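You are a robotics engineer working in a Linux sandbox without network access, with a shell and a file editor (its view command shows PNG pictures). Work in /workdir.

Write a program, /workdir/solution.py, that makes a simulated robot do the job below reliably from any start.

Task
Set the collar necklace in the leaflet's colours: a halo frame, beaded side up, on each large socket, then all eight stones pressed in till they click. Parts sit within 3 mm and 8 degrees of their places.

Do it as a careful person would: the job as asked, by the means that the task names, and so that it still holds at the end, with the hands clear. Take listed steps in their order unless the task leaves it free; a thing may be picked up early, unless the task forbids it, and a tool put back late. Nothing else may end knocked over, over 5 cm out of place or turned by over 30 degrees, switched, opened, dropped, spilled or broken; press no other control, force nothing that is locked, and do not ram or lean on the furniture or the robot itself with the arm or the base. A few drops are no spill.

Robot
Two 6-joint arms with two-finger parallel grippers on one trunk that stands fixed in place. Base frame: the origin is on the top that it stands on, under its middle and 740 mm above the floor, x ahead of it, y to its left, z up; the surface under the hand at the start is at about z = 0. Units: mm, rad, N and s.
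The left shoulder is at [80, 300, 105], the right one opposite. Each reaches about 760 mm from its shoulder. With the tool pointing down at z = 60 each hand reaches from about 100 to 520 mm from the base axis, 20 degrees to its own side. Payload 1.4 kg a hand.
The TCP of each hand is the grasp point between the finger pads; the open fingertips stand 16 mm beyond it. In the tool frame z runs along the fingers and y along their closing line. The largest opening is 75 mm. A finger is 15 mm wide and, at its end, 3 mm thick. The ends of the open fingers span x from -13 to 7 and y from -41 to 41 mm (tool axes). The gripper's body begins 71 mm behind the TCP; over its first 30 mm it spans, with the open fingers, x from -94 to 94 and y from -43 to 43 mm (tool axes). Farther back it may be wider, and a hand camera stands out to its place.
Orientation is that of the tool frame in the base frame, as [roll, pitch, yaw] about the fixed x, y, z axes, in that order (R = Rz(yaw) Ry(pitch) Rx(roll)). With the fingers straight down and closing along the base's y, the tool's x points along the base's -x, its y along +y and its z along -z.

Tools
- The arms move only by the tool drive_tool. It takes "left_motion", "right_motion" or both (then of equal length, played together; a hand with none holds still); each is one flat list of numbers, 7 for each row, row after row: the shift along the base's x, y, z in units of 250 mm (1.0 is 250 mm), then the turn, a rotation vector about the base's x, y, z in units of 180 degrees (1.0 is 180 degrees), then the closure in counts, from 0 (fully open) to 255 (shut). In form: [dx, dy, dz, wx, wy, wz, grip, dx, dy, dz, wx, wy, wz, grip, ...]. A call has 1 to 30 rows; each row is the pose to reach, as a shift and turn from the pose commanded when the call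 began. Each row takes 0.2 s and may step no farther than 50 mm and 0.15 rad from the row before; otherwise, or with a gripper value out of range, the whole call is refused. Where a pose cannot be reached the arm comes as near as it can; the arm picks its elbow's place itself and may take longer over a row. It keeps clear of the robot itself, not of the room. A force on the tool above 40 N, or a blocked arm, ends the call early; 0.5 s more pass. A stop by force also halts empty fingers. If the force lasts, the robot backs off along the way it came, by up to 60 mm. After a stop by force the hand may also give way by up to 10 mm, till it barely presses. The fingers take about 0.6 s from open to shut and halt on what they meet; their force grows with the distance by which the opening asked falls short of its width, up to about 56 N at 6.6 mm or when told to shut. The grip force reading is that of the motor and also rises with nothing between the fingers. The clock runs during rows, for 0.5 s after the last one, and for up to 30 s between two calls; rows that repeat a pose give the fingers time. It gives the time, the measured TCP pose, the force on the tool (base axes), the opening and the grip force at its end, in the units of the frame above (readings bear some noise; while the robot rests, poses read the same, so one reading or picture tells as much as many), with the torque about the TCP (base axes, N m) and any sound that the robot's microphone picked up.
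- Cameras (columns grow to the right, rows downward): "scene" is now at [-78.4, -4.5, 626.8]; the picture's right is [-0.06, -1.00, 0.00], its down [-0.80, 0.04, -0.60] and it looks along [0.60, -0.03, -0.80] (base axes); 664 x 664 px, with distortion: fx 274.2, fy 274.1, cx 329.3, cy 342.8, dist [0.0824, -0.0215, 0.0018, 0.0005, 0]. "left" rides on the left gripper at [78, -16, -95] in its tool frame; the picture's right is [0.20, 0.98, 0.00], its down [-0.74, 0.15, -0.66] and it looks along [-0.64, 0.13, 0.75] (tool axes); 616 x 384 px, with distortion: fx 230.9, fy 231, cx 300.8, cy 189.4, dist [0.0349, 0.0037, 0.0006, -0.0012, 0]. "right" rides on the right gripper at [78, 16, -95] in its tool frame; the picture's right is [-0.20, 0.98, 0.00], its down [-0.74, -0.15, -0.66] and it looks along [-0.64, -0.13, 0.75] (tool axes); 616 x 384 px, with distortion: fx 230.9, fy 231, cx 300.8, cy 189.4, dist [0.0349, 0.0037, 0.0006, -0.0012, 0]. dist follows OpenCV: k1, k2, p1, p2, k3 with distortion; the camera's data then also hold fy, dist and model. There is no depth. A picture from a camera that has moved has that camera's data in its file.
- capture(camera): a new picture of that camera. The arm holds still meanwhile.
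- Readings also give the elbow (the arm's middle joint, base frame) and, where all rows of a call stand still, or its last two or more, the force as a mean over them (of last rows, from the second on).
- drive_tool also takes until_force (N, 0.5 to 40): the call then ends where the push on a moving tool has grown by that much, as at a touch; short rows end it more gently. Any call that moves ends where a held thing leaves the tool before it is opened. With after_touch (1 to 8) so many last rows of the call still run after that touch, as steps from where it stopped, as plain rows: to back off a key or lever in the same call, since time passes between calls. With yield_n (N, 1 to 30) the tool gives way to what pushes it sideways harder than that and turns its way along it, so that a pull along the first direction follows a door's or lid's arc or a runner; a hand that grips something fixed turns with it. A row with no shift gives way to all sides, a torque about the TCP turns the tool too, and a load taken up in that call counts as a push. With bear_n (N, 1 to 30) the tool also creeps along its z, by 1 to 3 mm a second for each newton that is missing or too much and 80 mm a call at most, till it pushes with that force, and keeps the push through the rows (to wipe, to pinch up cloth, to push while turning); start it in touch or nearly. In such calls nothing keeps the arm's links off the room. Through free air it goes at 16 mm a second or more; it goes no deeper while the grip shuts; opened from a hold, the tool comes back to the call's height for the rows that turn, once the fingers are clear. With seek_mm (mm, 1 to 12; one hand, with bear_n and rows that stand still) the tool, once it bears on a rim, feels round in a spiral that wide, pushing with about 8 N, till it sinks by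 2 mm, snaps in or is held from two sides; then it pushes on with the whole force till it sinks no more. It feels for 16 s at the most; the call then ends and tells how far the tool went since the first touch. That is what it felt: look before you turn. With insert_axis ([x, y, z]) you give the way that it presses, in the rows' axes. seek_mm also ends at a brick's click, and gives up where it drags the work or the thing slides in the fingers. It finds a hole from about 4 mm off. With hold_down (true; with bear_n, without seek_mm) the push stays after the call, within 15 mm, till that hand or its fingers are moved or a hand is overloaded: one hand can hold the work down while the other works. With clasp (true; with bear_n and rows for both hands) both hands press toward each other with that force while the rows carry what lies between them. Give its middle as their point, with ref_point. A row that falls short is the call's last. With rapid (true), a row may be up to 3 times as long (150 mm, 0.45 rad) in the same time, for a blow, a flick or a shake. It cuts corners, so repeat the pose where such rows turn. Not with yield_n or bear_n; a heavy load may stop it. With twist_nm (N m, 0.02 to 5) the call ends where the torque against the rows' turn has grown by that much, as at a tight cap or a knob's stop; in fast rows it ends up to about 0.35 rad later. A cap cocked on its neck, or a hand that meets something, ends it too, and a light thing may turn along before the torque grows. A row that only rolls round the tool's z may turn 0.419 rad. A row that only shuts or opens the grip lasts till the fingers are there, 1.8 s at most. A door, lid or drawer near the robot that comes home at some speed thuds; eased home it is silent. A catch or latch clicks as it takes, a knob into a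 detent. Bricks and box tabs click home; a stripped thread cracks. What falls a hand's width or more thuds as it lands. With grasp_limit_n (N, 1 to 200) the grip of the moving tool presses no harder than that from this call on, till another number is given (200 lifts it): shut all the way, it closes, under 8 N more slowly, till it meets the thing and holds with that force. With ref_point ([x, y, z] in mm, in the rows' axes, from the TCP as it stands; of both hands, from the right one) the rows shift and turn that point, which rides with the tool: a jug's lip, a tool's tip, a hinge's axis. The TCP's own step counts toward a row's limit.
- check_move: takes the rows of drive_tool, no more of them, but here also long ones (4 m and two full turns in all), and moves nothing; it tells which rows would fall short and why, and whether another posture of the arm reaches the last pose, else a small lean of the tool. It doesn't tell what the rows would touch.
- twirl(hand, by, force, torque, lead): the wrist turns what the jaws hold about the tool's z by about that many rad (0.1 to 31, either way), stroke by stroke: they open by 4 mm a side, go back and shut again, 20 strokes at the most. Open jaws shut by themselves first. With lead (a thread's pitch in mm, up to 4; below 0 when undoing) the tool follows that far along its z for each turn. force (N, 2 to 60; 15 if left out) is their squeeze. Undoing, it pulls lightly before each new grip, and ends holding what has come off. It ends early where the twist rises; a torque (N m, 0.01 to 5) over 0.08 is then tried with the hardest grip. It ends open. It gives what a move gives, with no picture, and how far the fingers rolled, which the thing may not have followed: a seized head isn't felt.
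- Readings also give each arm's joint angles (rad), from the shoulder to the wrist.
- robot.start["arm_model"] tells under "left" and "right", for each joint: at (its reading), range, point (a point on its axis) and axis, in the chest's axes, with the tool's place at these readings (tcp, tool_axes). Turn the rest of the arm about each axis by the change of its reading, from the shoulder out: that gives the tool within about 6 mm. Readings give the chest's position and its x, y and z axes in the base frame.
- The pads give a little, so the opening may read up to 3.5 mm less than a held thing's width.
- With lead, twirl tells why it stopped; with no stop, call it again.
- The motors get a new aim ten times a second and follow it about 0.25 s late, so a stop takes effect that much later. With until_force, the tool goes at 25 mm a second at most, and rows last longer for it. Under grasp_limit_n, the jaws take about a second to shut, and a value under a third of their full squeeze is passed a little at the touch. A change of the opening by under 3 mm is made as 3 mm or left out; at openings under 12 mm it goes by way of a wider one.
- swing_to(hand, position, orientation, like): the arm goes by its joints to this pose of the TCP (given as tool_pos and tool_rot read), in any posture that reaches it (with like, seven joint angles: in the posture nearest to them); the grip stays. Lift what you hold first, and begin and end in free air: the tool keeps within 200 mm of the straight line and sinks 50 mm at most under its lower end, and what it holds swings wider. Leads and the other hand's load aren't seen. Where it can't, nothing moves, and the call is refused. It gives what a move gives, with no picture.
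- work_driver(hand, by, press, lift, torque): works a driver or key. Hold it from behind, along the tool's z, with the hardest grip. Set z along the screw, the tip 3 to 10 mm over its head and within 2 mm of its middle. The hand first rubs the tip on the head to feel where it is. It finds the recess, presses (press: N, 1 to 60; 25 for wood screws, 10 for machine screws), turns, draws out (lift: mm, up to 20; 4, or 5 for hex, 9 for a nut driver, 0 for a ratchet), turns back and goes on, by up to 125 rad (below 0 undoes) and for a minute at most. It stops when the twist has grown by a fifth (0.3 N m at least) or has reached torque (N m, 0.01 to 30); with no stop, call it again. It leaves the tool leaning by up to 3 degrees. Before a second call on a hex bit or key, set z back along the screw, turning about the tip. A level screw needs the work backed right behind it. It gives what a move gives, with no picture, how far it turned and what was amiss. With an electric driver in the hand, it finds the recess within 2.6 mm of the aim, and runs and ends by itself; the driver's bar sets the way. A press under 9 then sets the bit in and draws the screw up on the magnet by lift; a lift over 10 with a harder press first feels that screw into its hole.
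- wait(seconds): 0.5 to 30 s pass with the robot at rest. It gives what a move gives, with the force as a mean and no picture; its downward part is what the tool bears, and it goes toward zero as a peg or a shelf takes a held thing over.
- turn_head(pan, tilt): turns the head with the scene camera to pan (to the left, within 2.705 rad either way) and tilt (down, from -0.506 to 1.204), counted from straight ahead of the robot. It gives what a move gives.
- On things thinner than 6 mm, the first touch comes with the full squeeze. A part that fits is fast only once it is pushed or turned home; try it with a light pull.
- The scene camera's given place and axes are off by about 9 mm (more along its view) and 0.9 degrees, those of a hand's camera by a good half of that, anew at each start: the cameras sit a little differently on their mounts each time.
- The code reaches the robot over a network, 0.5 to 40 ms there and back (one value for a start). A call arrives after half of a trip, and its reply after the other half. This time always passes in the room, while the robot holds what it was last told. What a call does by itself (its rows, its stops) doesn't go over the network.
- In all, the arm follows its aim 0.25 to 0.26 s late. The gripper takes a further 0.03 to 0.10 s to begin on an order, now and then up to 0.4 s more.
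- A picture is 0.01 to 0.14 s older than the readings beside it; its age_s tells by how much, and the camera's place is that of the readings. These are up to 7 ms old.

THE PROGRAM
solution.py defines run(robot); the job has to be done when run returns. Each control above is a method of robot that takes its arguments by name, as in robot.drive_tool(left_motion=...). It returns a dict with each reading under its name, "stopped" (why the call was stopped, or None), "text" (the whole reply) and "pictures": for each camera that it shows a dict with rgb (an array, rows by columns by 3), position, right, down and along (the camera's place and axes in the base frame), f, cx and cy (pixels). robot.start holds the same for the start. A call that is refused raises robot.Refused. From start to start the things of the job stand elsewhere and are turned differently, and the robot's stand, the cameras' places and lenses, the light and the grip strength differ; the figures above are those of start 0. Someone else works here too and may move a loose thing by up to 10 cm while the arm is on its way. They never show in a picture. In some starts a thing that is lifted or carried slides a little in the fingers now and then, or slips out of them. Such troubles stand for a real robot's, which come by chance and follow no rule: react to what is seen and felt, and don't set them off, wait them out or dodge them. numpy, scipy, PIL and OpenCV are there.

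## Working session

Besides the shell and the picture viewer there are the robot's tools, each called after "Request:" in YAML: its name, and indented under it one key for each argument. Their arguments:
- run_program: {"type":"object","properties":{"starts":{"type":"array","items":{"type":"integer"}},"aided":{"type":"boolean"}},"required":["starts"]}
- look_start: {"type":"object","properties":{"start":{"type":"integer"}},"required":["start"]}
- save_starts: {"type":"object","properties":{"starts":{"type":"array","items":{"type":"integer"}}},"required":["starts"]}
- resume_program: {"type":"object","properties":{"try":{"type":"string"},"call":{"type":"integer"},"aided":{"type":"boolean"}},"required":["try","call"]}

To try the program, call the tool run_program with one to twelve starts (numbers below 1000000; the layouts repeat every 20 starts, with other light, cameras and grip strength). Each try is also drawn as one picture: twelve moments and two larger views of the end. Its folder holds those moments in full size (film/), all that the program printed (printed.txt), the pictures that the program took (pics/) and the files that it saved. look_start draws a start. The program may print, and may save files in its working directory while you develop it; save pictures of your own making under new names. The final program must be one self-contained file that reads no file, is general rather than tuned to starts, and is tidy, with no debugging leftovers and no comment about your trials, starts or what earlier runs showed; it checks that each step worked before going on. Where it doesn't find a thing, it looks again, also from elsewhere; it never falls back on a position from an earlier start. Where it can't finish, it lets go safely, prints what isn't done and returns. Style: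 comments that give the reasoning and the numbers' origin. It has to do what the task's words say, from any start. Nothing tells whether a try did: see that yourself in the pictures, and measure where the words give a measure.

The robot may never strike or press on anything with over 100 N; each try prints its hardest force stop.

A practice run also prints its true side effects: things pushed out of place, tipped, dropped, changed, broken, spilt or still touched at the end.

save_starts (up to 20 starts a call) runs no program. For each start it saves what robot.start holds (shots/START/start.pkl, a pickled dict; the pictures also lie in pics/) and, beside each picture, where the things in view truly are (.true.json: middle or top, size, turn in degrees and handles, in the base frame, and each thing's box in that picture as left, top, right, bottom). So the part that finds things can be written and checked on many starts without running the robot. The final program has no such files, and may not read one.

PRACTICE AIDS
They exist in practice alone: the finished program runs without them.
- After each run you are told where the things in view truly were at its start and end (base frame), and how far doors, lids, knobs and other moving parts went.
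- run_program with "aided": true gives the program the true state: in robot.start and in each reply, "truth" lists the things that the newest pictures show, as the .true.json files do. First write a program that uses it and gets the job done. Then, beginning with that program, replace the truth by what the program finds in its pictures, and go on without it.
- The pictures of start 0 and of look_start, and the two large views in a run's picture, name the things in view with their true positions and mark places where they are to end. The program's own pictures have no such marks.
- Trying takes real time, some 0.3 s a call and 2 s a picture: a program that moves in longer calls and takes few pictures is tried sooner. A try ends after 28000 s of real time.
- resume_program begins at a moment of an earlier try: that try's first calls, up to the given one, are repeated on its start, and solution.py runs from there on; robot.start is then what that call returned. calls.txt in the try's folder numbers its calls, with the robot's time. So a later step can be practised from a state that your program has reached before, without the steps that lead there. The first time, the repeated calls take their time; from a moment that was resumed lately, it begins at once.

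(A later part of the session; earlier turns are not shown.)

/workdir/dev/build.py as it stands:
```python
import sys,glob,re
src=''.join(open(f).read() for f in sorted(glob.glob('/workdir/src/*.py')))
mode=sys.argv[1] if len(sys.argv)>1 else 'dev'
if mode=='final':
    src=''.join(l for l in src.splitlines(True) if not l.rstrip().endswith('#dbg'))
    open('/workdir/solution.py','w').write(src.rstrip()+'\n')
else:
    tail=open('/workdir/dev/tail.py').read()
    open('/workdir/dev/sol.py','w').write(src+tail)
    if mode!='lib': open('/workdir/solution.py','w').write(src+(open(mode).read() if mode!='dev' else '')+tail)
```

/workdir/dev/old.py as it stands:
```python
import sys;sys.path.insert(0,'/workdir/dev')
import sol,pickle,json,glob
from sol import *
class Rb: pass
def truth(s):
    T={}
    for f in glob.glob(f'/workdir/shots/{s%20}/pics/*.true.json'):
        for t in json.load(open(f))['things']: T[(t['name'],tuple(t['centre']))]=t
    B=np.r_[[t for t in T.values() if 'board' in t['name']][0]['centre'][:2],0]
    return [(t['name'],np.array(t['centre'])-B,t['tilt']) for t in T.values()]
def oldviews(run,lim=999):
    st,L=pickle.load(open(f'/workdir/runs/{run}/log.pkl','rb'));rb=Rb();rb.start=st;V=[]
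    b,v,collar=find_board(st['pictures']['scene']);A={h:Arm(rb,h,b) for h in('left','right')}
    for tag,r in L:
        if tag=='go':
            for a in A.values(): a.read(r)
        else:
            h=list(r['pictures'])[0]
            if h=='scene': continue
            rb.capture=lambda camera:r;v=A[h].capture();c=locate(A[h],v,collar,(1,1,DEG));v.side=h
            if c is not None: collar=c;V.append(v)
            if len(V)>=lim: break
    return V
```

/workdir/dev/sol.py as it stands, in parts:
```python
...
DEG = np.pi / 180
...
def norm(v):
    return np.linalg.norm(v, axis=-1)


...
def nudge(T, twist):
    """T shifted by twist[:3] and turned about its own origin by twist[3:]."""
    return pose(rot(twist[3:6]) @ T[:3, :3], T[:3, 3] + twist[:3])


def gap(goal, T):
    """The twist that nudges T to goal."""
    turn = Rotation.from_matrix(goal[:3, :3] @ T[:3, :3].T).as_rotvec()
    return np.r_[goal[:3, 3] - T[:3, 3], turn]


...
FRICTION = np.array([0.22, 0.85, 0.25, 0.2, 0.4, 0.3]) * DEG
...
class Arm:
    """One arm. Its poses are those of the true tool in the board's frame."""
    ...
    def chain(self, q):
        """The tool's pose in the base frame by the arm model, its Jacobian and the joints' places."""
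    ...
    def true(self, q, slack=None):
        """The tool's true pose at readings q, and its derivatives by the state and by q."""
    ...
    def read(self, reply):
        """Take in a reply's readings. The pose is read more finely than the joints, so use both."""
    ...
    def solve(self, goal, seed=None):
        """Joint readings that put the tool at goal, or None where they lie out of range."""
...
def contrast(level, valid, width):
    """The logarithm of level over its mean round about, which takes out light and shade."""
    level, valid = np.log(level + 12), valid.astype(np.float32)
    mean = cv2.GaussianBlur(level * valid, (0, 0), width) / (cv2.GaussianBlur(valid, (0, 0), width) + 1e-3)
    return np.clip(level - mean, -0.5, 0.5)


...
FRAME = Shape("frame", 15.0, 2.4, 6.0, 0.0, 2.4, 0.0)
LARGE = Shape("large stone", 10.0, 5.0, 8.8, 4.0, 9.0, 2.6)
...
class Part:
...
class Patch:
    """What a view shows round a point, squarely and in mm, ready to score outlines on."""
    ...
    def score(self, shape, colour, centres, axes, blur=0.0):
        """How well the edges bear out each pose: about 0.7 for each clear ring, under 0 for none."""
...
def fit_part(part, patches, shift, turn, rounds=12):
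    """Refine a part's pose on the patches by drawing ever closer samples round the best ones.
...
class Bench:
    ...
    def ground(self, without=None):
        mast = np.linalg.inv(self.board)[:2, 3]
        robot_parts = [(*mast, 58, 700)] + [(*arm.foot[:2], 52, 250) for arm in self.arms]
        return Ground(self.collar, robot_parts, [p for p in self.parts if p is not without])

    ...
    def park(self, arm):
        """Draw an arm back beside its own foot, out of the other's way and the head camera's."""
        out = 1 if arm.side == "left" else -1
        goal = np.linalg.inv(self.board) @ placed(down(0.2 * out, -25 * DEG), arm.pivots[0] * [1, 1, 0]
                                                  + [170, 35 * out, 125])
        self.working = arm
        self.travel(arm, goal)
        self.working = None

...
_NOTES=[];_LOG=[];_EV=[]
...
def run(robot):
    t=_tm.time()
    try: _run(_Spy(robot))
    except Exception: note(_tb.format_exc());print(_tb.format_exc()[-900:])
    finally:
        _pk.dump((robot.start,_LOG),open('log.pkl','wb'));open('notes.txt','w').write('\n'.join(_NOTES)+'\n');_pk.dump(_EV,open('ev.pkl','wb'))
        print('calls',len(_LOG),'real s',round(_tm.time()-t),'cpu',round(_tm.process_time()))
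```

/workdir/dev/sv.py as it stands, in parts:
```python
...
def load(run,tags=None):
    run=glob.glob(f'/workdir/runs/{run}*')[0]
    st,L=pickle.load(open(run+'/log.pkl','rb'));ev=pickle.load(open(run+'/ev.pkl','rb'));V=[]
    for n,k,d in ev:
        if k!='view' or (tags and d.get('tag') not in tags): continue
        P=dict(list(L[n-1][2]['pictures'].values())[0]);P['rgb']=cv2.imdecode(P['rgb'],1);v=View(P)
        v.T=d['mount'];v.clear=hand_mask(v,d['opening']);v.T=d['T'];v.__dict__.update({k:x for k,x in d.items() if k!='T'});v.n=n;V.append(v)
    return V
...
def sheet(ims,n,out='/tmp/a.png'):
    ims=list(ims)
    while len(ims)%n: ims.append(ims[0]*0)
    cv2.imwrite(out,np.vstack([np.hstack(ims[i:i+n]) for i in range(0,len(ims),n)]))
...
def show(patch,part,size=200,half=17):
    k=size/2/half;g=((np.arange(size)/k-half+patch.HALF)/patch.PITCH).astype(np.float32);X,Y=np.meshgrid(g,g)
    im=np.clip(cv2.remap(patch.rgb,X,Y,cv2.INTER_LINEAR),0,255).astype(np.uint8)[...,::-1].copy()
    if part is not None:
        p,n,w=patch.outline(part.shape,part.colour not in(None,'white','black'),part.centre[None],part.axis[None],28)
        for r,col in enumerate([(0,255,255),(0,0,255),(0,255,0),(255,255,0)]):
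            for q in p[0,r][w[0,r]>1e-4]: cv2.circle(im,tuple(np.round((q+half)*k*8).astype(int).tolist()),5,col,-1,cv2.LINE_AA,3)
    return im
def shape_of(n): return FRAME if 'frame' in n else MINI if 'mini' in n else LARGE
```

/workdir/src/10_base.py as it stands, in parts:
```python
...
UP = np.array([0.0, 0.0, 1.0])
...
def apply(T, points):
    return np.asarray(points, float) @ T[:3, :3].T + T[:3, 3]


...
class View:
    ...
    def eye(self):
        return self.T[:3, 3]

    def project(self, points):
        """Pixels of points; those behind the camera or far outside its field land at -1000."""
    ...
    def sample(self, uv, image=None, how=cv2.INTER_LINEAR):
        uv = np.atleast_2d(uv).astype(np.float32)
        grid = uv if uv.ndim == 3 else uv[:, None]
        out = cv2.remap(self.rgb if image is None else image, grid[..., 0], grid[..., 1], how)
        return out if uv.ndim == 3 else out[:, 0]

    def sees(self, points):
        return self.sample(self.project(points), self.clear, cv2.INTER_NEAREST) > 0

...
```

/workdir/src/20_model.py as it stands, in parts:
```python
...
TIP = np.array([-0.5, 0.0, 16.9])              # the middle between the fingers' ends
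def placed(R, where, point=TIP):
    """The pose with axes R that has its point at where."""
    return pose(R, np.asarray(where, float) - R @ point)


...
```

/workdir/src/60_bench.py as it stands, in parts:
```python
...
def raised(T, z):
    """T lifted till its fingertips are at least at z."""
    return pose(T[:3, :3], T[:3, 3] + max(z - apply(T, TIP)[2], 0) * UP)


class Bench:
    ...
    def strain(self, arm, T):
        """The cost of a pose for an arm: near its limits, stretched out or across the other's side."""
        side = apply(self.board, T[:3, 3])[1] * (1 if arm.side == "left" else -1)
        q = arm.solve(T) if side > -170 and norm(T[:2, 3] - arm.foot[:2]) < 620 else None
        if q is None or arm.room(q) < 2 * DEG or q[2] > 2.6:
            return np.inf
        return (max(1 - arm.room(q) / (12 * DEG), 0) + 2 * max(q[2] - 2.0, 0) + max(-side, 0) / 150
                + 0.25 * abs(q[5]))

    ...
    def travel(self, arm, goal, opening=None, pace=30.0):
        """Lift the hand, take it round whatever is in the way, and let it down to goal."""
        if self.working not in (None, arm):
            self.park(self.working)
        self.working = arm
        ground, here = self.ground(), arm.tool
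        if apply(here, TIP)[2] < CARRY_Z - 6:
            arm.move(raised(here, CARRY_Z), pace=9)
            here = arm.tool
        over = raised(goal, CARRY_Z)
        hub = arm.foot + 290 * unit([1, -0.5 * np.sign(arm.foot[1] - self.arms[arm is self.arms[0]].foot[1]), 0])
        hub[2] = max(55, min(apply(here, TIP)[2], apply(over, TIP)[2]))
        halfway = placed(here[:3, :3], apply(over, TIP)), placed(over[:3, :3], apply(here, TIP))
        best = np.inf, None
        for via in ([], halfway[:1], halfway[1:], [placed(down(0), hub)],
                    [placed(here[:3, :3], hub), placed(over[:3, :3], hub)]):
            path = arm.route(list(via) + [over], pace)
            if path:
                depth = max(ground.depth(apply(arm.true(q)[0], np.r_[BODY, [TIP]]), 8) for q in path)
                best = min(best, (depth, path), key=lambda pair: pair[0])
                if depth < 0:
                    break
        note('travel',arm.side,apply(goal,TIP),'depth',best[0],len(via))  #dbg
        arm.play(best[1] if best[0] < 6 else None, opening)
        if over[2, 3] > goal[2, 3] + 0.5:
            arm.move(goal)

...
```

```bash
cd /workdir && sed -i 's/(\*arm.foot\[:2\], 52, 250)/(*arm.foot[:2], 52, 150)/; s/+ \[170, 35 \* out, 125\])/+ [185, 35 * out, 125])/' src/60_bench.py && cat > dev/mock.py <<'E'
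# kinematics-only stand-in for the robot: blank pictures, exact joints
import sys;sys.path.insert(0,'/workdir/dev')
import sol,pickle,json,glob,copy,time
from sol import *
from old import truth as true_parts
class Mock:
    class Refused(Exception): pass
    def __init__(s,layout):
        s.start=pickle.load(open(f'/workdir/shots/{layout}/start.pkl','rb'));s.layout=layout
        T={}
        for f in glob.glob(f'/workdir/shots/{layout}/pics/*.true.json'):
            for t in json.load(open(f))['things']: T[(t['name'],tuple(t['centre']))]=t
        s.start['truth']=list(T.values());s.calls=0;s.arms={};s.t=0;s.heard=None
        s.state={k:v for k,v in s.start.items() if k not in('pictures','truth','arm_model')}
    def bind(s,arm): s.arms[arm.side]=arm;arm.mock_order=arm.order.copy();arm.mock_q=arm.q.copy()
    def contact(s,a,q): return q
    def grip(s,a,w): return w
    def drive_tool(s,**k):
        s.calls+=1;s.heard=None
        for h,a in s.arms.items():
            rows=k.get(h+'_motion')
            if rows is None: continue
            rows=np.reshape(rows,(-1,7));assert 1<=len(rows)<=30,len(rows);s.t+=.2*len(rows)+.5
            T0=a.chain(a.mock_order)[0];q=a.mock_order.copy();last=T0
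            for r in rows:
                G=nudge(T0,np.r_[r[:3]*250,r[3:6]*np.pi]);d=gap(G,last);assert norm(d[:3])<=50 and norm(d[3:])<=.15,d;last=G
                for _ in range(6):
                    T,J,_=a.chain(q);q=q+np.linalg.lstsq(J,gap(G,T),rcond=None)[0]
                if (q<a.limits[:,0]).any() or (q>a.limits[:,1]).any(): print('LIMIT',h,q/DEG)
                a.mock_q=s.contact(a,np.clip(a.mock_q,q-FRICTION,q+FRICTION))
            a.mock_order=q;T=a.chain(a.mock_q)[0]
            s.state[h+'_tool_pos']=T[:3,3];s.state[h+'_tool_rot']=Rotation.from_matrix(T[:3,:3]).as_euler('xyz');s.state[h+'_joint angles']=np.insert(a.mock_q,2,0)
            s.state[h+'_grip_width']=s.grip(a,75*(1-rows[-1,6]/255))
        return {**s.state,'stopped':None,**({'heard':s.heard} if s.heard else {})}
    def capture(s,camera):
        s.calls+=1;return {'pictures':{camera:s.start['pictures'][camera]}}
def install(m):
    init=sol.Arm.__dict__.get('_init') or sol.Arm.__init__;sol.Arm._init=init
    def f(self,*a): init(self,*a);m.bind(self)
    sol.Arm.__init__=f
    def loc(arm,view,collar,doubt): view.placed=True;return collar
    sol.locate=loc
E
python3 dev/build.py dev/exp4.py; cat > /tmp/t.py <<'E'
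import sys;sys.path.insert(0,'/workdir/dev')
from mock import *
exec(open('/workdir/dev/exp4.py').read(),sol.__dict__)
for l in (10,15,16,17,19,4,11,14):
    m=Mock(l);m.truth=m.start['truth'];install(m);sol._NOTES.clear();t=time.time()
    try: sol.run(m)
    except Trouble as e: print(e,sol._NOTES[-1])
    print(l,m.calls,round(time.time()-t),[n for n in sol._NOTES if 'no view' in n or not n.endswith(' 0')])
E
python3 /tmp/t.py
```

```text
survey 18
10 111 12 ['[0] no view [-190. -240.   10.]', '[0] travel right [-172.9  -129.88   55.  ] depth -37.00 1', '[0] travel left [-128.95  226.52   38.  ] depth -30.00 1']
survey 19
15 104 10 []
survey 19
16 107 12 ['[0] travel right [-152.87 -103.69   38.  ] depth -26.00 1']
survey 16
17 97 14 ['[0] no view [-190.  120.   10.]', '[0] no view [-190. -240.   10.]', '[0] travel right [ -60.25 -240.     55.  ] depth -43.00 1', '[0] no view [-190. -120.   10.]', '[0] travel right [-144.56    9.56   38.  ] depth -26.00 1']
survey 21
the right hand can't reach where it should go [0] travel right [-307.56  160.56   38.  ] depth 568.48 2
19 103 12 ['[0] travel left [-290.44  143.44   38.  ] depth -36.83 1', '[0] travel left [-114.64  385.66  125.  ] depth -35.28 1', '[0] travel right [-307.56  160.56   38.  ] depth 568.48 2']
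survey 19
4 114 12 ['[0] no view [-190. -240.   10.]', '[0] travel right [-172.9  -129.88   55.  ] depth -37.00 1', '[0] travel left [-129.44  247.44   38.  ] depth -26.00 1']
the left hand can't reach where it should go [0] travel left [-170.92  234.89   55.  ] depth 6.46 2
11 10 1 ['[0] travel left [-170.92  234.89   55.  ] depth 6.46 2']
survey 20
14 106 10 ['[0] travel left [-184.89  220.92   55.  ] depth -43.00 1', '[0] no view [-190. -120.   10.]', '[0] travel right [-121.95  -33.48   38.  ] depth -27.61 1', '[0] travel right [-134.05  -12.52   38.  ] depth -26.00 1']
```

```bash
cd /workdir && python3 - <<'E'
s=open('src/60_bench.py').read()
s=s.replace('''        side = apply(self.board, T[:3, 3])[1] * (1 if arm.side == "left" else -1)
        q = arm.solve(T) if side > -170 and norm(T[:2, 3] - arm.foot[:2]) < 620 else None
''','''        x, y, _ = apply(self.board, T[:3, 3])
        side = y if arm.side == "left" else -y
        # Close to the robot the mast is in the way of an arm that reaches across.
        within = side > max(-170, 80 - x) and norm(T[:2, 3] - arm.foot[:2]) < 620
        q = arm.solve(T) if within else None
''')
s=s.replace('''                    [placed(here[:3, :3], hub), placed(over[:3, :3], hub)]):''','''                    [placed(here[:3, :3], hub), placed(over[:3, :3], hub)], [raised(here, 100), raised(over, 100)]):''')
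open('src/60_bench.py','w').write(s)
E
python3 dev/build.py dev/exp4.py; sed -i 's/for l in (10,15,16,17,19,4,11,14)/for l in (19,11,17)/' /tmp/t.py; python3 /tmp/t.py
```

```text
survey 21
19 117 13 ['[0] travel left [-290.44  143.44   38.  ] depth -36.83 1', '[0] travel left [-114.64  385.66  125.  ] depth -4.27 1']
survey 20
11 112 12 ['[0] travel left [-170.92  234.89   55.  ] depth -38.00 2', '[0] travel left [-176.03  133.97   55.  ] depth -37.00 1', '[0] travel left [-229.95 -125.48   38.  ] depth -38.00 1']
survey 16
17 86 11 ['[0] no view [-190.  120.   10.]', '[0] no view [-190. -240.   10.]', '[0] travel right [ -60.25 -240.     55.  ] depth -43.00 1', '[0] no view [-190. -120.   10.]', '[0] travel right [-144.56    9.56   38.  ] depth -26.00 1']
```

Request:
run_program:
  starts: [130,135,136,137,139]
  aided: true

```text
start 130: the program ran to its end; ended at 264 s after 111 calls; force stops 0; side effects: none; picture: runs/011_start130/film.png
truly, at the start (base frame, mm): gold halo frame middle [337.0, 33.0, 17.0], turned -90.0 degrees; black halo frame middle [337.0, 89.0, 17.0], turned -90.0 degrees; gold halo frame middle [337.0, -293.0, 17.0], turned -90.0 degrees; black halo frame middle [337.0, -237.0, 17.0], turned -90.0 degrees; gold halo frame middle [281.0, 89.0, 17.0], turned -90.0 degrees; teal snap stone middle [444.0, -59.0, 15.0], turned 40.0 degrees; pink snap stone middle [325.0, -102.0, 15.0], turned -31.0 degrees; purple snap stone middle [400.0, -58.0, 15.0], turned 57.0 degrees; pink snap stone middle [174.0, -109.0, 19.0], turned 69.0 degrees; teal snap stone middle [257.0, -31.0, 15.0], turned -136.0 degrees; white mini snap middle [182.0, 135.0, 13.0], turned -87.0 degrees; red mini snap middle [258.0, -319.0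, 14.0], turned 78.0 degrees; white mini snap middle [289.0, -156.0, 14.0], turned -150.0 degrees; necklace project board middle [317.0, -102.0, 9.0], turned -90.0 degrees; collar necklace middle [313.0, -102.0, 11.0], turned -90.0 degrees; necklace leaflet middle [587.0, -102.0, 133.0], turned -90.0 degrees
truly, at the end (base frame, mm): gold halo frame middle [337.0, 33.0, 17.0], turned -90.0 degrees; black halo frame middle [337.0, 89.0, 17.0], turned -90.0 degrees; gold halo frame middle [337.0, -293.0, 17.0], turned -90.0 degrees; black halo frame middle [337.0, -237.0, 17.0], turned -90.0 degrees; gold halo frame middle [281.0, 89.0, 17.0], turned -90.0 degrees; teal snap stone middle [444.0, -59.0, 15.0], turned 40.0 degrees; pink snap stone middle [325.0, -102.0, 15.0], turned -31.0 degrees; purple snap stone middle [400.0, -58.0, 15.0], turned 57.0 degrees; pink snap stone middle [174.0, -109.0, 19.0], turned 69.0 degrees; teal snap stone middle [257.0, -31.0, 15.0], turned -136.0 degrees; white mini snap middle [182.0, 135.0, 13.0], turned -87.0 degrees; red mini snap middle [258.0, -319.0, 14.0], turned 78.0 degrees; white mini snap middle [289.0, -156.0, 14.0], turned -150.0 degrees; collar necklace middle [313.0, -102.0, 11.0], turned -90.0 degrees; necklace project board middle [317.0, -102.0, 9.0], turned -90.0 degrees; necklace leaflet middle [587.0, -102.0, 133.0], turned -90.0 degrees
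survey 18
calls 111 real s 98 cpu 12

start 135: the program ran to its end; ended at 243 s after 104 calls; force stops 0; side effects: none; picture: runs/011_start135/film.png
truly, at the start (base frame, mm): gold halo frame middle [387.0, 83.0, 17.0], turned -90.0 degrees; black halo frame middle [387.0, 139.0, 17.0], turned -90.0 degrees; gold halo frame middle [387.0, -243.0, 17.0], turned -90.0 degrees; black halo frame middle [387.0, -187.0, 17.0], turned -90.0 degrees; gold halo frame middle [331.0, 139.0, 17.0], turned -90.0 degrees; teal snap stone middle [345.0, 1.0, 17.0], turned 5.0 degrees; pink snap stone middle [393.0, -17.0, 15.0], turned 7.0 degrees; purple snap stone middle [387.0, -136.0, 15.0], turned 169.0 degrees; pink snap stone middle [192.0, -3.0, 7.0], turned -157.0 degrees; teal snap stone middle [321.0, 235.0, 7.0], turned 27.0 degrees; white mini snap middle [297.0, -122.0, 14.0], turned -67.0 degrees; red mini snap middle [151.0, -143.0, 6.0], turned 65.0 degrees; white mini snap middle [430.0, -113.0, 14.0], turned -116.0 degrees; necklace project board middle [367.0, -52.0, 9.0], turned -90.0 degrees; collar necklace middle [363.0, -52.0, 11.0], turned -90.0 degrees; necklace leaflet middle [637.0, -52.0, 133.0], turned -90.0 degrees
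truly, at the end (base frame, mm): gold halo frame middle [387.0, 83.0, 17.0], turned -90.0 degrees; black halo frame middle [387.0, 139.0, 17.0], turned -90.0 degrees; gold halo frame middle [387.0, -243.0, 17.0], turned -90.0 degrees; black halo frame middle [387.0, -187.0, 17.0], turned -90.0 degrees; gold halo frame middle [331.0, 139.0, 17.0], turned -90.0 degrees; teal snap stone middle [345.0, 1.0, 17.0], turned 5.0 degrees; pink snap stone middle [393.0, -17.0, 15.0], turned 7.0 degrees; purple snap stone middle [387.0, -136.0, 15.0], turned 169.0 degrees; pink snap stone middle [192.0, -3.0, 7.0], turned -157.0 degrees; teal snap stone middle [321.0, 235.0, 7.0], turned 27.0 degrees; white mini snap middle [297.0, -122.0, 14.0], turned -67.0 degrees; red mini snap middle [113.0, -205.0, 5.0], turned 79.0 degrees; white mini snap middle [430.0, -113.0, 14.0], turned -116.0 degrees; collar necklace middle [363.0, -52.0, 11.0], turned -90.0 degrees; necklace project board middle [367.0, -52.0, 9.0], turned -90.0 degrees; necklace leaflet middle [637.0, -52.0, 133.0], turned -90.0 degrees
survey 20
calls 104 real s 92 cpu 10

start 136: the program ran to its end; ended at 241 s after 106 calls; force stops 0; side effects: none; picture: runs/011_start136/film.png
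truly, at the start (base frame, mm): gold halo frame middle [387.0, -17.0, 17.0], turned -90.0 degrees; black halo frame middle [387.0, 39.0, 17.0], turned -90.0 degrees; gold halo frame middle [387.0, -343.0, 17.0], turned -90.0 degrees; black halo frame middle [387.0, -287.0, 17.0], turned -90.0 degrees; gold halo frame middle [331.0, 39.0, 17.0], turned -90.0 degrees; teal snap stone middle [476.0, -286.0, 15.0], turned -8.0 degrees; pink snap stone middle [444.0, -22.0, 15.0], turned -151.0 degrees; purple snap stone middle [427.0, -236.0, 15.0], turned -18.0 degrees; pink snap stone middle [274.0, -37.0, 15.0], turned 178.0 degrees; teal snap stone middle [211.0, -244.0, 7.0], turned -71.0 degrees; white mini snap middle [260.0, -117.0, 14.0], turned -112.0 degrees; red mini snap middle [305.0, -31.0, 14.0], turned -115.0 degrees; white mini snap middle [495.0, -117.0, 14.0], turned -63.0 degrees; necklace project board middle [367.0, -152.0, 9.0], turned -90.0 degrees; collar necklace middle [363.0, -152.0, 11.0], turned -90.0 degrees; necklace leaflet middle [637.0, -152.0, 133.0], turned -90.0 degrees
truly, at the end (base frame, mm): gold halo frame middle [387.0, -17.0, 17.0], turned -90.0 degrees; black halo frame middle [387.0, 39.0, 17.0], turned -90.0 degrees; gold halo frame middle [387.0, -343.0, 17.0], turned -90.0 degrees; black halo frame middle [387.0, -287.0, 17.0], turned -90.0 degrees; gold halo frame middle [331.0, 39.0, 17.0], turned -90.0 degrees; pink snap stone middle [444.0, -22.0, 15.0], turned -151.0 degrees; purple snap stone middle [427.0, -236.0, 15.0], turned -18.0 degrees; pink snap stone middle [274.0, -37.0, 15.0], turned 178.0 degrees; teal snap stone middle [211.0, -244.0, 7.0], turned -71.0 degrees; white mini snap middle [260.0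, -117.0, 14.0], turned -112.0 degrees; red mini snap middle [305.0, -31.0, 14.0], turned -115.0 degrees; white mini snap middle [495.0, -117.0, 14.0], turned -63.0 degrees; necklace project board middle [367.0, -152.0, 9.0], turned -90.0 degrees; collar necklace middle [363.0, -152.0, 11.0], turned -90.0 degrees; necklace leaflet middle [637.0, -152.0, 133.0], turned -90.0 degrees
survey 19
calls 106 real s 93 cpu 13

start 137: the program ran to its end; ended at 246 s after 102 calls; force stops 0; side effects: none; picture: runs/011_start137/film.png
truly, at the start (base frame, mm): gold halo frame middle [287.0, 33.0, 17.0], turned -90.0 degrees; black halo frame middle [287.0, 89.0, 17.0], turned -90.0 degrees; gold halo frame middle [287.0, -293.0, 17.0], turned -90.0 degrees; black halo frame middle [287.0, -237.0, 17.0], turned -90.0 degrees; gold halo frame middle [231.0, 89.0, 17.0], turned -90.0 degrees; teal snap stone middle [337.0, -302.0, 15.0], turned 149.0 degrees; pink snap stone middle [269.0, -22.0, 15.0], turned 65.0 degrees; purple snap stone middle [410.0, -64.0, 19.0], turned 59.0 degrees; pink snap stone middle [131.0, -101.0, 15.0], turned -96.0 degrees; teal snap stone middle [197.0, -130.0, 17.0], turned 40.0 degrees; white mini snap middle [217.0, -83.0, 15.0], turned 120.0 degrees; red mini snap middle [114.0, -207.0, 5.0], turned 65.0 degrees; white mini snap middle [291.0, -149.0, 14.0], turned 31.0 degrees; necklace leaflet middle [537.0, -102.0, 133.0], turned -90.0 degrees; necklace project board middle [267.0, -102.0, 9.0], turned -90.0 degrees; collar necklace middle [263.0, -102.0, 11.0], turned -90.0 degrees
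truly, at the end (base frame, mm): gold halo frame middle [287.0, 33.0, 17.0], turned -90.0 degrees; black halo frame middle [287.0, 89.0, 17.0], turned -90.0 degrees; gold halo frame middle [287.0, -293.0, 17.0], turned -90.0 degrees; black halo frame middle [287.0, -237.0, 17.0], turned -90.0 degrees; gold halo frame middle [231.0, 89.0, 17.0], turned -90.0 degrees; teal snap stone middle [337.0, -302.0, 15.0], turned 149.0 degrees; pink snap stone middle [269.0, -22.0, 15.0], turned 65.0 degrees; purple snap stone middle [410.0, -64.0, 19.0], turned 59.0 degrees; pink snap stone middle [131.0, -101.0, 15.0], turned -96.0 degrees; teal snap stone middle [197.0, -130.0, 17.0], turned 40.0 degrees; white mini snap middle [217.0, -83.0, 15.0], turned 120.0 degrees; red mini snap middle [114.0, -207.0, 5.0], turned 65.0 degrees; white mini snap middle [291.0, -149.0, 14.0], turned 31.0 degrees; necklace project board middle [267.0, -102.0, 9.0], turned -90.0 degrees; collar necklace middle [263.0, -102.0, 11.0], turned -90.0 degrees; necklace leaflet middle [553.0, -106.0, 133.0], turned -91.0 degrees
survey 17
calls 102 real s 94 cpu 12

start 139: the program ran to its end; ended at 219 s after 101 calls; force stops 0; side effects: none; picture: runs/011_start139/film.png
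truly, at the start (base frame, mm): gold halo frame middle [387.0, 83.0, 17.0], turned -90.0 degrees; black halo frame middle [387.0, 139.0, 17.0], turned -90.0 degrees; gold halo frame middle [387.0, -243.0, 17.0], turned -90.0 degrees; black halo frame middle [387.0, -187.0, 17.0], turned -90.0 degrees; gold halo frame middle [331.0, 139.0, 17.0], turned -90.0 degrees; teal snap stone middle [476.0, -256.0, 15.0], turned -116.0 degrees; pink snap stone middle [501.0, -108.0, 17.0], turned 45.0 degrees; purple snap stone middle [368.0, -90.0, 15.0], turned 83.0 degrees; pink snap stone middle [310.0, -86.0, 17.0], turned 39.0 degrees; teal snap stone middle [238.0, 235.0, 7.0], turned 149.0 degrees; white mini snap middle [68.0, 100.0, 6.0], turned 152.0 degrees; red mini snap middle [208.0, -201.0, 6.0], turned 95.0 degrees; white mini snap middle [450.0, -15.0, 16.0], turned -173.0 degrees; necklace project board middle [367.0, -52.0, 9.0], turned -90.0 degrees; collar necklace middle [363.0, -52.0, 11.0], turned -90.0 degrees; necklace leaflet middle [637.0, -52.0, 133.0], turned -90.0 degrees
truly, at the end (base frame, mm): gold halo frame middle [387.0, 83.0, 17.0], turned -90.0 degrees; black halo frame middle [387.0, 139.0, 17.0], turned -90.0 degrees; gold halo frame middle [387.0, -243.0, 17.0], turned -90.0 degrees; black halo frame middle [387.0, -187.0, 17.0], turned -90.0 degrees; teal snap stone middle [476.0, -256.0, 15.0], turned -116.0 degrees; pink snap stone middle [501.0, -108.0, 17.0], turned 45.0 degrees; purple snap stone middle [368.0, -90.0, 15.0], turned 83.0 degrees; pink snap stone middle [310.0, -86.0, 17.0], turned 39.0 degrees; teal snap stone middle [238.0, 235.0, 7.0], turned 149.0 degrees; white mini snap middle [68.0, 100.0, 6.0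], turned 152.0 degrees; red mini snap middle [208.0, -201.0, 6.0], turned 95.0 degrees; collar necklace middle [363.0, -52.0, 11.0], turned -90.0 degrees; necklace project board middle [367.0, -52.0, 9.0], turned -90.0 degrees
survey 20
Traceback (most recent call last):
  File "solution.py", line 1101, in run
    try: _run(_Spy(robot))
         ~~~~^^^^^^^^^^^^^
  File "solution.py", line 1078, in run
    if o: b.travel(*o,30);W.append(b.look(o[0]))
          ~~~~~~~~^^^^^^^
  File "solution.py", line 1028, in travel
    arm.play(best[1] if best[0] < 6 else None, opening)
    ~~~~~~~~^^^^^^^^^^^^^^^^^^^^^^^^^^^^^^^^^^^^^^^^^^^
  File "solution.py", line 538, in play
    raise Trouble(f"the {self.side} hand can't reach where it should go")
<run_path>.Trouble: the left hand can't reach where it should go

calls 101 real s 88 cpu 13
```

```bash
cd /workdir && cat > dev/moved.py <<'E'
import sys,pickle,glob,numpy as np
np.set_printoptions(precision=0,suppress=True)
run=glob.glob(f'/workdir/runs/{sys.argv[1]}*')[0];st,L=pickle.load(open(run+'/log.pkl','rb'));last=None;pos={}
for i,(n,k,r) in enumerate(L):
    for h in('left','right'):
        if h+'_motion' in k: pos=(h,np.array(r[h+'_tool_pos']),np.array(r[h+'_tool_rot'])*57.3,np.array(r[h+'_contact_force']))
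    for t in r.get('truth') or []:
        if sys.argv[2] in t['name']:
            c=(t['centre'],t['tilt'])
            if last is None or c!=last[0]: print(last and last[1:],'\n ->',i+1,c,pos)
            last=c,i+1,pos
E
python3 dev/moved.py 011_start137 leaflet; python3 dev/moved.py 011_start135 red; tail -22 runs/011_start139/notes.txt | grep travel | tail -3; grep -h travel runs/011_start137/notes.txt | tail -32 | cut -c1-70; python3 -c "
import pickle
st,L=pickle.load(open('/workdir/runs/011_start135/log.pkl','rb'));print([r['text'][:200] for n,k,r in L if r.get('heard') or r.get('stopped')])"
```

```text
None 
 -> 1 ([537.0, -102.0, 133.0], 0) ('left', array([399., 295., 112.]), array([-179.,   -1.,  180.]), array([-0., -0.,  0.]))
(89, ('right', array([400., -57.,  49.]), array([-178.,    2.,  -49.]), array([-3., -3., -1.]))) 
 -> 90 ([542.0, -105.0, 133.0], 0) ('right', array([402., -59.,  55.]), array([ 177.,    1., -156.]), array([ 3.,  3., -0.]))
(90, ('right', array([402., -59.,  55.]), array([ 177.,    1., -156.]), array([ 3.,  3., -0.]))) 
 -> 91 ([547.0, -109.0, 133.0], 0) ('right', array([419., -75.,  60.]), array([179.,  -3., 101.]), array([5., 3., 2.]))
(92, ('right', array([419., -75.,  60.]), array([179.,  -3., 101.]), array([5., 3., 2.]))) 
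 -> 93 ([553.0, -106.0, 133.0], 0) ('right', array([415., -62.,  53.]), array([178.,  -0., 171.]), array([ 0.,  0., -0.]))
None 
 -> 1 ([151.0, -143.0, 6.0], 0) ('left', array([398., 294., 106.]), array([-179.,   -1.,  180.]), array([0., 0., 0.]))
(48, ('right', array([510., -32.,  80.]), array([-180.,   21., -147.]), array([-11.,  -7.,  -3.]))) 
 -> 49 ([113.0, -205.0, 5.0], 34) ('right', array([ 145., -108.,   60.]), array([ 178.,    6., -118.]), array([3., 2., 0.]))
[101] travel left [-314.    177.98   38.  ] depth 574.18 2
    if o: b.travel(*o,30);W.append(b.look(o[0]))
  File "solution.py", line 1028, in travel
[26] travel right [-35.97  16.7   65.  ] depth -42.46 0
[28] travel right [-35.71 -17.31  65.  ] depth -52.21 0
[30] travel right [ -60.92 -234.89   55.  ] depth -46.33 0
[33] travel right [  43.97 -226.03   55.  ] depth -47.32 0
[35] travel right [ 130.   -220.25   55.  ] depth -43.64 0
[37] travel right [ 130.   -100.25   55.  ] depth -45.93 0
[39] travel right [-180.12   17.1    55.  ] depth -40.21 0
[41] travel right [120.12  17.1   55.  ] depth -42.10 0
[43] travel right [  76.05 -189.52   38.  ] depth -28.57 0
[45] travel right [  80.48 -206.05   38.  ] depth -29.98 0
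[47] travel right [  70.  -187.9   38. ] depth -30.18 0
[50] travel right [-141.31 -108.13   38.  ] depth -23.33 1
[53] travel right [-159.05  -94.52   38.  ] depth -26.77 1
[56] travel right [-141.31 -108.13   38.  ] depth -26.04 1
[59] travel right [ 32.56 -38.44  38.  ] depth -25.05 0
[61] travel right [ 32.56 -55.56  38.  ] depth -26.58 0
[63] travel right [ 17.95 -36.52  38.  ] depth -30.02 0
[66] travel right [-61.44 -19.44  38.  ] depth -27.71 0
[68] travel right [-59.52 -34.05  38.  ] depth -27.14 0
[70] travel right [-76.05 -17.52  38.  ] depth -27.73 0
[73] travel right [-127.44    9.56   38.  ] depth -25.44 0
[75] travel right [-125.52   -5.05   38.  ] depth -30.00 0
[77] travel right [-144.56    9.56   38.  ] depth -26.02 1
[80] travel right [-41.44  27.56  38.  ] depth -23.97 0
[82] travel right [-39.52  12.95  38.  ] depth -24.29 0
[84] travel right [-56.05  29.48  38.  ] depth -27.68 0
[87] travel right [134.44  46.56  38.  ] depth -25.92 0
[89] travel right [146.13  26.31  38.  ] depth -9.73 0
[92] travel right [149.05  48.48  38.  ] depth -4.18 0
[95] travel right [13.69 83.13 38.  ] depth -27.24 0
[97] travel right [-1.13 91.69 38.  ] depth -30.02 0
[99] travel right [ 8.05 69.52 38.  ] depth -27.58 0
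[]
```

```bash
cd /workdir && cat > /tmp/lf.py <<'E'
import sys;sys.path.insert(0,'/workdir/dev')
from sv import *
V=[v for v in load('009_start116')]+[]
def rect(v,x0,l,us,vs):
    P=np.array([x0,0,0])+vs[:,None,None]*np.array([np.sin(l),0,np.cos(l)])+us[None,:,None]*np.array([0,1,0]);uv=v.project(P)
    return v.sample(uv),v.sample(uv,v.clear,0)>0
us=np.arange(200,-200,-1.5);vs=np.arange(150,5,-1.5);R=[]
for x0 in np.arange(168,182,1.):
    for l in np.arange(18,32,1.):
        S=0;N=0
        for v in V:
            if v.eye[0]<-150: continue
            im,m=rect(v,x0,l*DEG,us,vs);S=S+contrast(im[...,1],m,4)*m;N=N+m
        R.append(((S**2/np.maximum(N,1)).sum(),x0,l))
print(sorted(R)[-3:]);_,x0,l=max(R)
us=np.arange(220,-220,-.5);vs=np.arange(150,-5,-.5);S=0;N=0
for v in V:
    im,m=rect(v,x0,l*DEG,us,vs);w=m/norm(v.eye-np.stack(np.broadcast_arrays(200,us[None],vs[:,None]),-1))**6;S=S+im*w[...,None];N=N+w
cv2.imwrite('/tmp/b.png',(S/(N+1e-30)[...,None])[...,::-1])
E
python3 /tmp/lf.py; cat > /tmp/cal.py <<'E'
import sys,time;sys.path.insert(0,'/workdir/dev')
from sv import *
from dataclasses import replace
from scipy.optimize import minimize
D={'L':[],'R':[],'W':[],'F':[],'B':[]}
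def near(V,c,n=4,lim=200): return sorted([v for v in V if v.placed and norm(v.eye-c)<lim and v.sees(c+np.array([[0,0,0],[8,0,0],[-8,0,0],[0,8,0],[0,-8,0]])).all()],key=lambda v:norm(v.eye-c))[:n]
for s in (130,135,136,137,139):
    V=load(f'011_start{s}')
    for n,c,t in truth(s):
        if ('snap' in n or 'frame' in n) and t==0 and (s,n[:3])!=(135,'red'):
            sh=shape_of(n);col=n.split()[0];g=min((0,8,10.3,12),key=lambda g:abs(g+6.4-c[2]));c=np.r_[c[:2],17.4 if sh is FRAME else g+sh.foot]
            W=near(V,c)
            if len(W)<3: continue
            P=[Patch(v,c) for v in W];p=fit_part(Part(sh,col,c,UP),P,(1,1,0),0)
            D['L' if sh is LARGE else {'red':'R','white':'W','gold':'F','black':'B'}[col]].append((p,P))
for k,L in D.items():
    sh=L[0][0].shape
    def f(x):
        q=replace(sh,radius=x[0],rim=x[1],inner=x[2],dome=x[3]);F=sol.FRAME
        if sh is FRAME: sol.FRAME=q
        r=-np.mean([pt.score(q,p.colour if k in'LRF' else None,(p.centre+[0,0,x[4]])[None],UP[None])[0] for p,P in L for pt in P]);sol.FRAME=F;return r
    x0=np.array([sh.radius,sh.rim,sh.inner,sh.dome,0]);r=minimize(f,x0,method='Nelder-Mead',options=dict(initial_simplex=np.r_[[x0],x0+.4*np.eye(5)],xatol=.02,fatol=1e-3))
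    print(k,len(L),x0,'%.2f'%-f(x0),r.x,'%.2f'%-r.fun)
o=[]
for k in 'LRWFB':
    for p,P in D[k][:6:2]: o+=[show(pt,p,200,18 if k in 'FB' else 12) for pt in P[:3]]
sheet(o,9)
E
python3 /tmp/cal.py
```

```text
[(np.float64(3087.22196965196), np.float64(169.0), np.float64(31.0)), (np.float64(3177.6512004423294), np.float64(168.0), np.float64(30.0)), (np.float64(3320.530192613266), np.float64(168.0), np.float64(31.0))]
L 19 [10.   5.   8.8  4.   0. ] 0.48 [10.19 -0.07  8.8   5.09 -0.36] 0.65
R 2 [6.5 5.  5.7 2.6 0. ] 0.50 [ 6.69  4.61  5.73  2.98 -0.01] 0.54
W 4 [6.5 5.  5.7 2.6 0. ] 0.38 [ 6.56  4.64  5.57  3.   -0.13] 0.39
F 12 [15.   2.4  6.   0.   0. ] 0.46 [15.22  0.04  6.26  1.49  0.07] 0.61
B 4 [15.   2.4  6.   0.   0. ] 0.41 [14.98  2.33  5.89  0.48  0.01] 0.41[ WARN:0@6.112] global loadsave.cpp:1063 imwrite_ Unsupported depth image for selected encoder is fallbacked to CV_8U.
```

View /tmp/a.png

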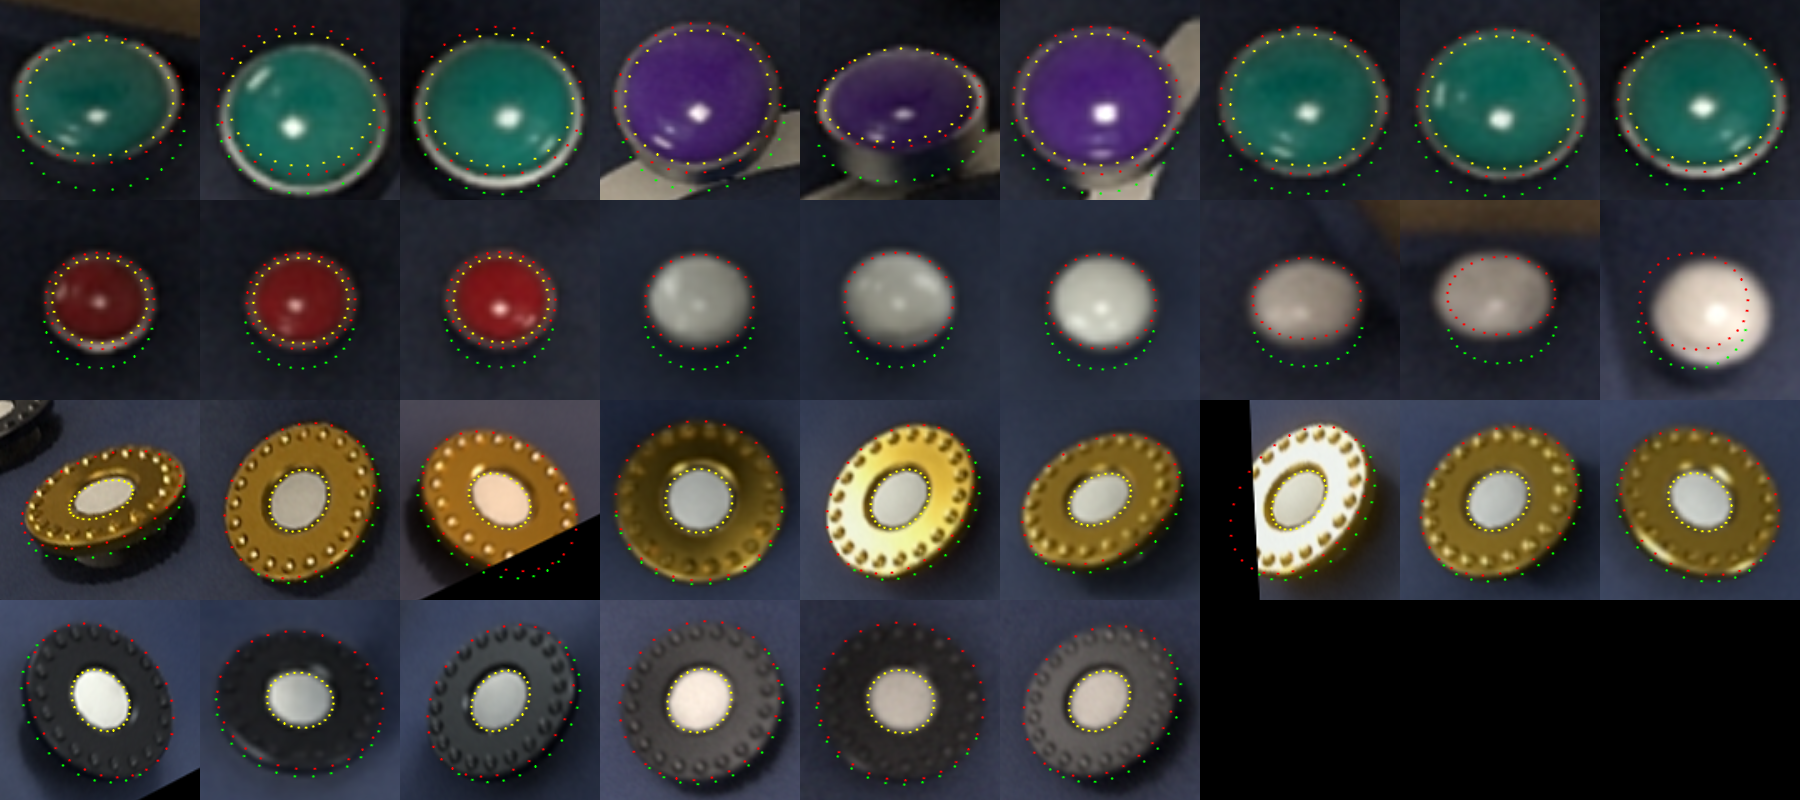

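View /tmp/b.png

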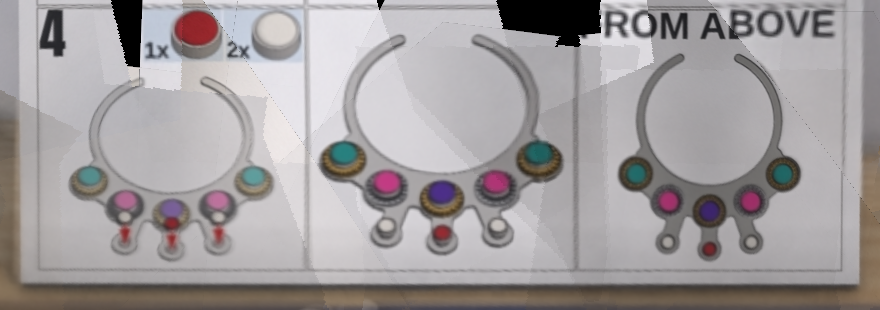

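```bash
cd /workdir && sed -i 's/np.arange(168,182,1.)/np.arange(158,172,1.)/; s/np.arange(18,32,1.)/np.arange(27,40,1.)/; s/vs=np.arange(150,5,-1.5)/vs=np.arange(250,5,-1.5)/' /tmp/lf.py && python3 /tmp/lf.py 2>/dev/null; cat > /tmp/t.py <<'E'
import sys;sys.path.insert(0,'/workdir/dev')
from sv import *
for s in (130,136):
    ev=pickle.load(open(f'/workdir/runs/011_start{s}/ev.pkl','rb'))
    for n,k,d in ev:
        if k=='locate' and (norm(d['gap'][:3])>1.2 or sum(c[0] for c in d['counts'])<130): print(s,n,d['side'],apply(d['T'],TIP).round(),'yaw %.0f'%(np.arctan2(-d['T'][1,0],-d['T'][0,0])/DEG),d['gap'][:3],d['gap'][3:]/DEG,np.array(d['counts']).ravel(),d['placed'])
E
python3 /tmp/t.py
```

```text
[(np.float64(3433.4791473291443), np.float64(169.0), np.float64(31.0)), (np.float64(3479.2914814922283), np.float64(168.0), np.float64(31.0)), (np.float64(3493.4987328474067), np.float64(168.0), np.float64(32.0))]
130 7 left [-24.  -3.  57.] yaw -30 [ 8.22  6.64 -3.79] [ 3.09 -2.48  0.6 ] [180 191 244 253] True
130 9 left [-35.  16.  67.] yaw 44 [2.6  0.24 0.23] [ 0.47 -0.14  0.16] [104 115 244 259] True
130 12 left [-180.  221.   55.] yaw -60 [-1.55 -1.35  0.01] [-0.12  0.02 -0.03] [45 47  0  0] True
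130 14 left [-83. 220.  52.] yaw -90 [ 0.1  -1.26  1.19] [-0.27 -0.16 -0.02] [80 82 18 25] True
130 16 left [ 31. 218.  54.] yaw -90 [-0.35 -1.85  0.75] [-0.17 -0.01 -0.  ] [ 97 106  40  43] True
130 24 left [129. 102.  56.] yaw -90 [-0.34  0.99 -1.6 ] [ 0.32  0.18 -0.02] [120 167 275 300] True
130 28 right [-31.  15.  59.] yaw 46 [ 5.39  1.   -0.39] [-1.53 -0.73  1.56] [166 172 233 236] True
130 34 right [ -60. -231.   56.] yaw 15 [0.03 3.6  0.92] [ 0.86 -0.58 -0.14] [140 152 201 216] True
130 36 right [  39. -225.   51.] yaw 60 [ 1.76 -0.73  1.54] [-0.05 -0.58 -0.28] [175 189 229 247] True
130 38 right [ 124. -220.   54.] yaw 105 [-0.32  1.67  1.76] [ 0.23 -0.23  0.12] [131 139  92 100] True
130 48 right [121.  15.  52.] yaw 120 [-0.47 -0.38 -1.16] [-0.25  0.09  0.07] [ 59  61 275 300] True
130 56 right [ -50. -228.   41.] yaw -75 [1.   1.64 0.35] [ 0.18 -0.17  0.14] [77 88  0  0] True
130 59 right [-16. -53.  36.] yaw 30 [ 0.33 -1.2  -0.29] [-0.34 -0.03 -0.09] [148 163 218 222] True
130 61 right [-33. -42.  41.] yaw 120 [ 0.15 -0.84 -1.4 ] [-0.3   0.14 -0.14] [ 39  68 185 217] True
130 67 right [-136.   -1.   34.] yaw 45 [-0.4  -1.39 -0.9 ] [-0.36  0.14 -0.04] [ 70 102 146 188] True
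130 72 right [-147.    4.   41.] yaw 135 [ 0.04 -1.76 -1.51] [-0.46  0.14 -0.12] [ 12 100 108 129] True
130 77 right [ 5.  8. 40.] yaw 119 [-0.36 -0.8  -1.75] [-0.28  0.2  -0.05] [ 41  71 215 241] True
130 80 right [15. -9. 41.] yaw -60 [ 1.06 -0.53  0.3 ] [ 0.05 -0.11 -0.16] [ 95 104 184 222] True
130 83 right [119.  53.  38.] yaw 135 [-0.34  0.23 -1.16] [-0.13  0.06  0.05] [ 11  20 225 281] True
130 86 right [131.  32.  42.] yaw -75 [ 0.96 -0.98  0.71] [ 0.02 -0.19  0.01] [102 116 204 223] True
130 89 right [139.  50.  39.] yaw 30 [-0.03  0.11  0.19] [-0.02 -0.03  0.06] [24 28 10 21] True
130 91 right [93. 41. 35.] yaw -15 [ 1.3  -0.57  0.71] [ 0.05 -0.24 -0.13] [ 54  56 107 125] True
130 96 right [92. 52. 40.] yaw 30 [-1.35 -0.46 -0.55] [-0.18  0.16  0.12] [32 57 50 74] True
130 98 right [-47.  71.  34.] yaw 15 [ 0.17 -1.51 -0.99] [-0.43 -0.06  0.11] [136 150 247 250] True
130 100 right [-64.  83.  39.] yaw 105 [ 0.03 -0.79 -1.38] [-0.26  0.1  -0.01] [ 46  74 125 139] True
130 103 right [-51.  63.  41.] yaw -60 [ 0.78 -1.14 -0.77] [-0.14 -0.02 -0.15] [ 50  65 180 194] True
130 107 left [-132.  229.   38.] yaw -60 [-0.57  0.33 -0.42] [ 0.09  0.09 -0.04] [35 41  0  0] True
130 109 left [-121.  240.   43.] yaw 30 [-1.03 -0.98  0.21] [-0.13 -0.06 -0.08] [104 108   0   0] True
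136 7 left [-37.  -6.  53.] yaw -51 [ 0.37  9.61 -7.1 ] [ 2.71 -0.28 -5.04] [ 59 166 264 265] True
136 11 left [-179.  222.   60.] yaw -60 [1.64 0.72 0.9 ] [ 0.01 -0.21  0.28] [45 48  0  0] True
136 13 left [-83. 219.  54.] yaw -90 [-1.28 -1.17  1.36] [-0.25 -0.06  0.27] [80 82 28 29] True
136 15 left [ 30. 221.  54.] yaw -90 [-0.49 -1.32 -0.36] [0.05 0.14 0.08] [ 92 107  38  43] True
136 17 left [132. 222.  53.] yaw -89 [-0.38  1.31 -2.07] [-0.02  0.36  0.01] [157 248 264 300] True
136 21 right [-38.  17.  60.] yaw 29 [-5.14  5.8   0.56] [ 1.98 -2.67 -1.14] [157 190 258 260] True
136 24 right [-47. -22.  66.] yaw -75 [-1.57  0.33  0.59] [-0.45  0.43 -0.09] [ 84 122 200 200] True
136 27 right [-171. -234.   53.] yaw 15 [1.55 2.13 0.4 ] [ 0.16 -0.32 -0.01] [ 50  82 240 246] True
136 29 right [ -66. -229.   53.] yaw 30 [1.   0.42 0.75] [-0.07 -0.16  0.05] [107 136 289 296] True
136 40 right [ 137. -103.   54.] yaw 60 [ 0.14 -1.11 -0.54] [-0.11  0.01 -0.02] [ 69  93 145 145] True
136 44 right [145.   3.  53.] yaw 15 [-0.67  0.46 -0.66] [-0.09  0.13  0.18] [24 24 10 11] True
136 51 right [ 111. -121.   41.] yaw 90 [0.58 0.12 1.2 ] [-0.06 -0.24  0.04] [ 62  78 214 229] True
136 53 right [ 120. -130.   39.] yaw 15 [-0.28 -0.36  1.31] [-0.06 -0.11 -0.01] [36 49 33 34] True
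136 56 right [ 111. -147.   39.] yaw -90 [0.61 0.9  1.19] [ 0.04 -0.13  0.03] [136 154  42  46] True
136 75 right [-95.  37.  38.] yaw 15 [ 0.02 -1.08 -0.83] [-0.24  0.13 -0.06] [165 206 224 226] True
136 77 right [-111.   48.   38.] yaw 105 [-0.32 -1.02 -0.89] [-0.21  0.14 -0.08] [ 65  78 158 161] True
136 82 right [136.  37.  33.] yaw 15 [-0.51  0.22 -0.33] [-0.1   0.08  0.13] [21 23 34 34] True
136 84 right [133.  47.  37.] yaw 75 [-0.82 -0.35 -1.34] [-0.19  0.2   0.1 ] [71 86 74 75] True
136 89 right [-80. 112.  37.] yaw -15 [-0.04 -0.55 -1.07] [-0.13  0.13  0.01] [184 233 199 209] True
136 91 right [-90. 126.  37.] yaw 75 [-0.11 -1.41 -1.44] [-0.32  0.18 -0.08] [ 75  84 109 109] True
136 93 right [-84. 119.  39.] yaw 15 [-1.43 -0.98 -1.41] [-0.34  0.2   0.17] [131 168 278 284] True
136 97 right [-58. 132.  39.] yaw 75 [-0.07 -1.27 -1.19] [-0.27  0.16 -0.08] [ 94 108  93  93] True
136 99 right [-53. 129.  41.] yaw 30 [ 0.12 -1.43 -1.02] [-0.25  0.07 -0.09] [ 97 116 157 164] True
136 106 right [ 86. 137.  39.] yaw 45 [ 0.23 -1.28 -0.98] [-0.2   0.08 -0.06] [43 55 19 26] True
```

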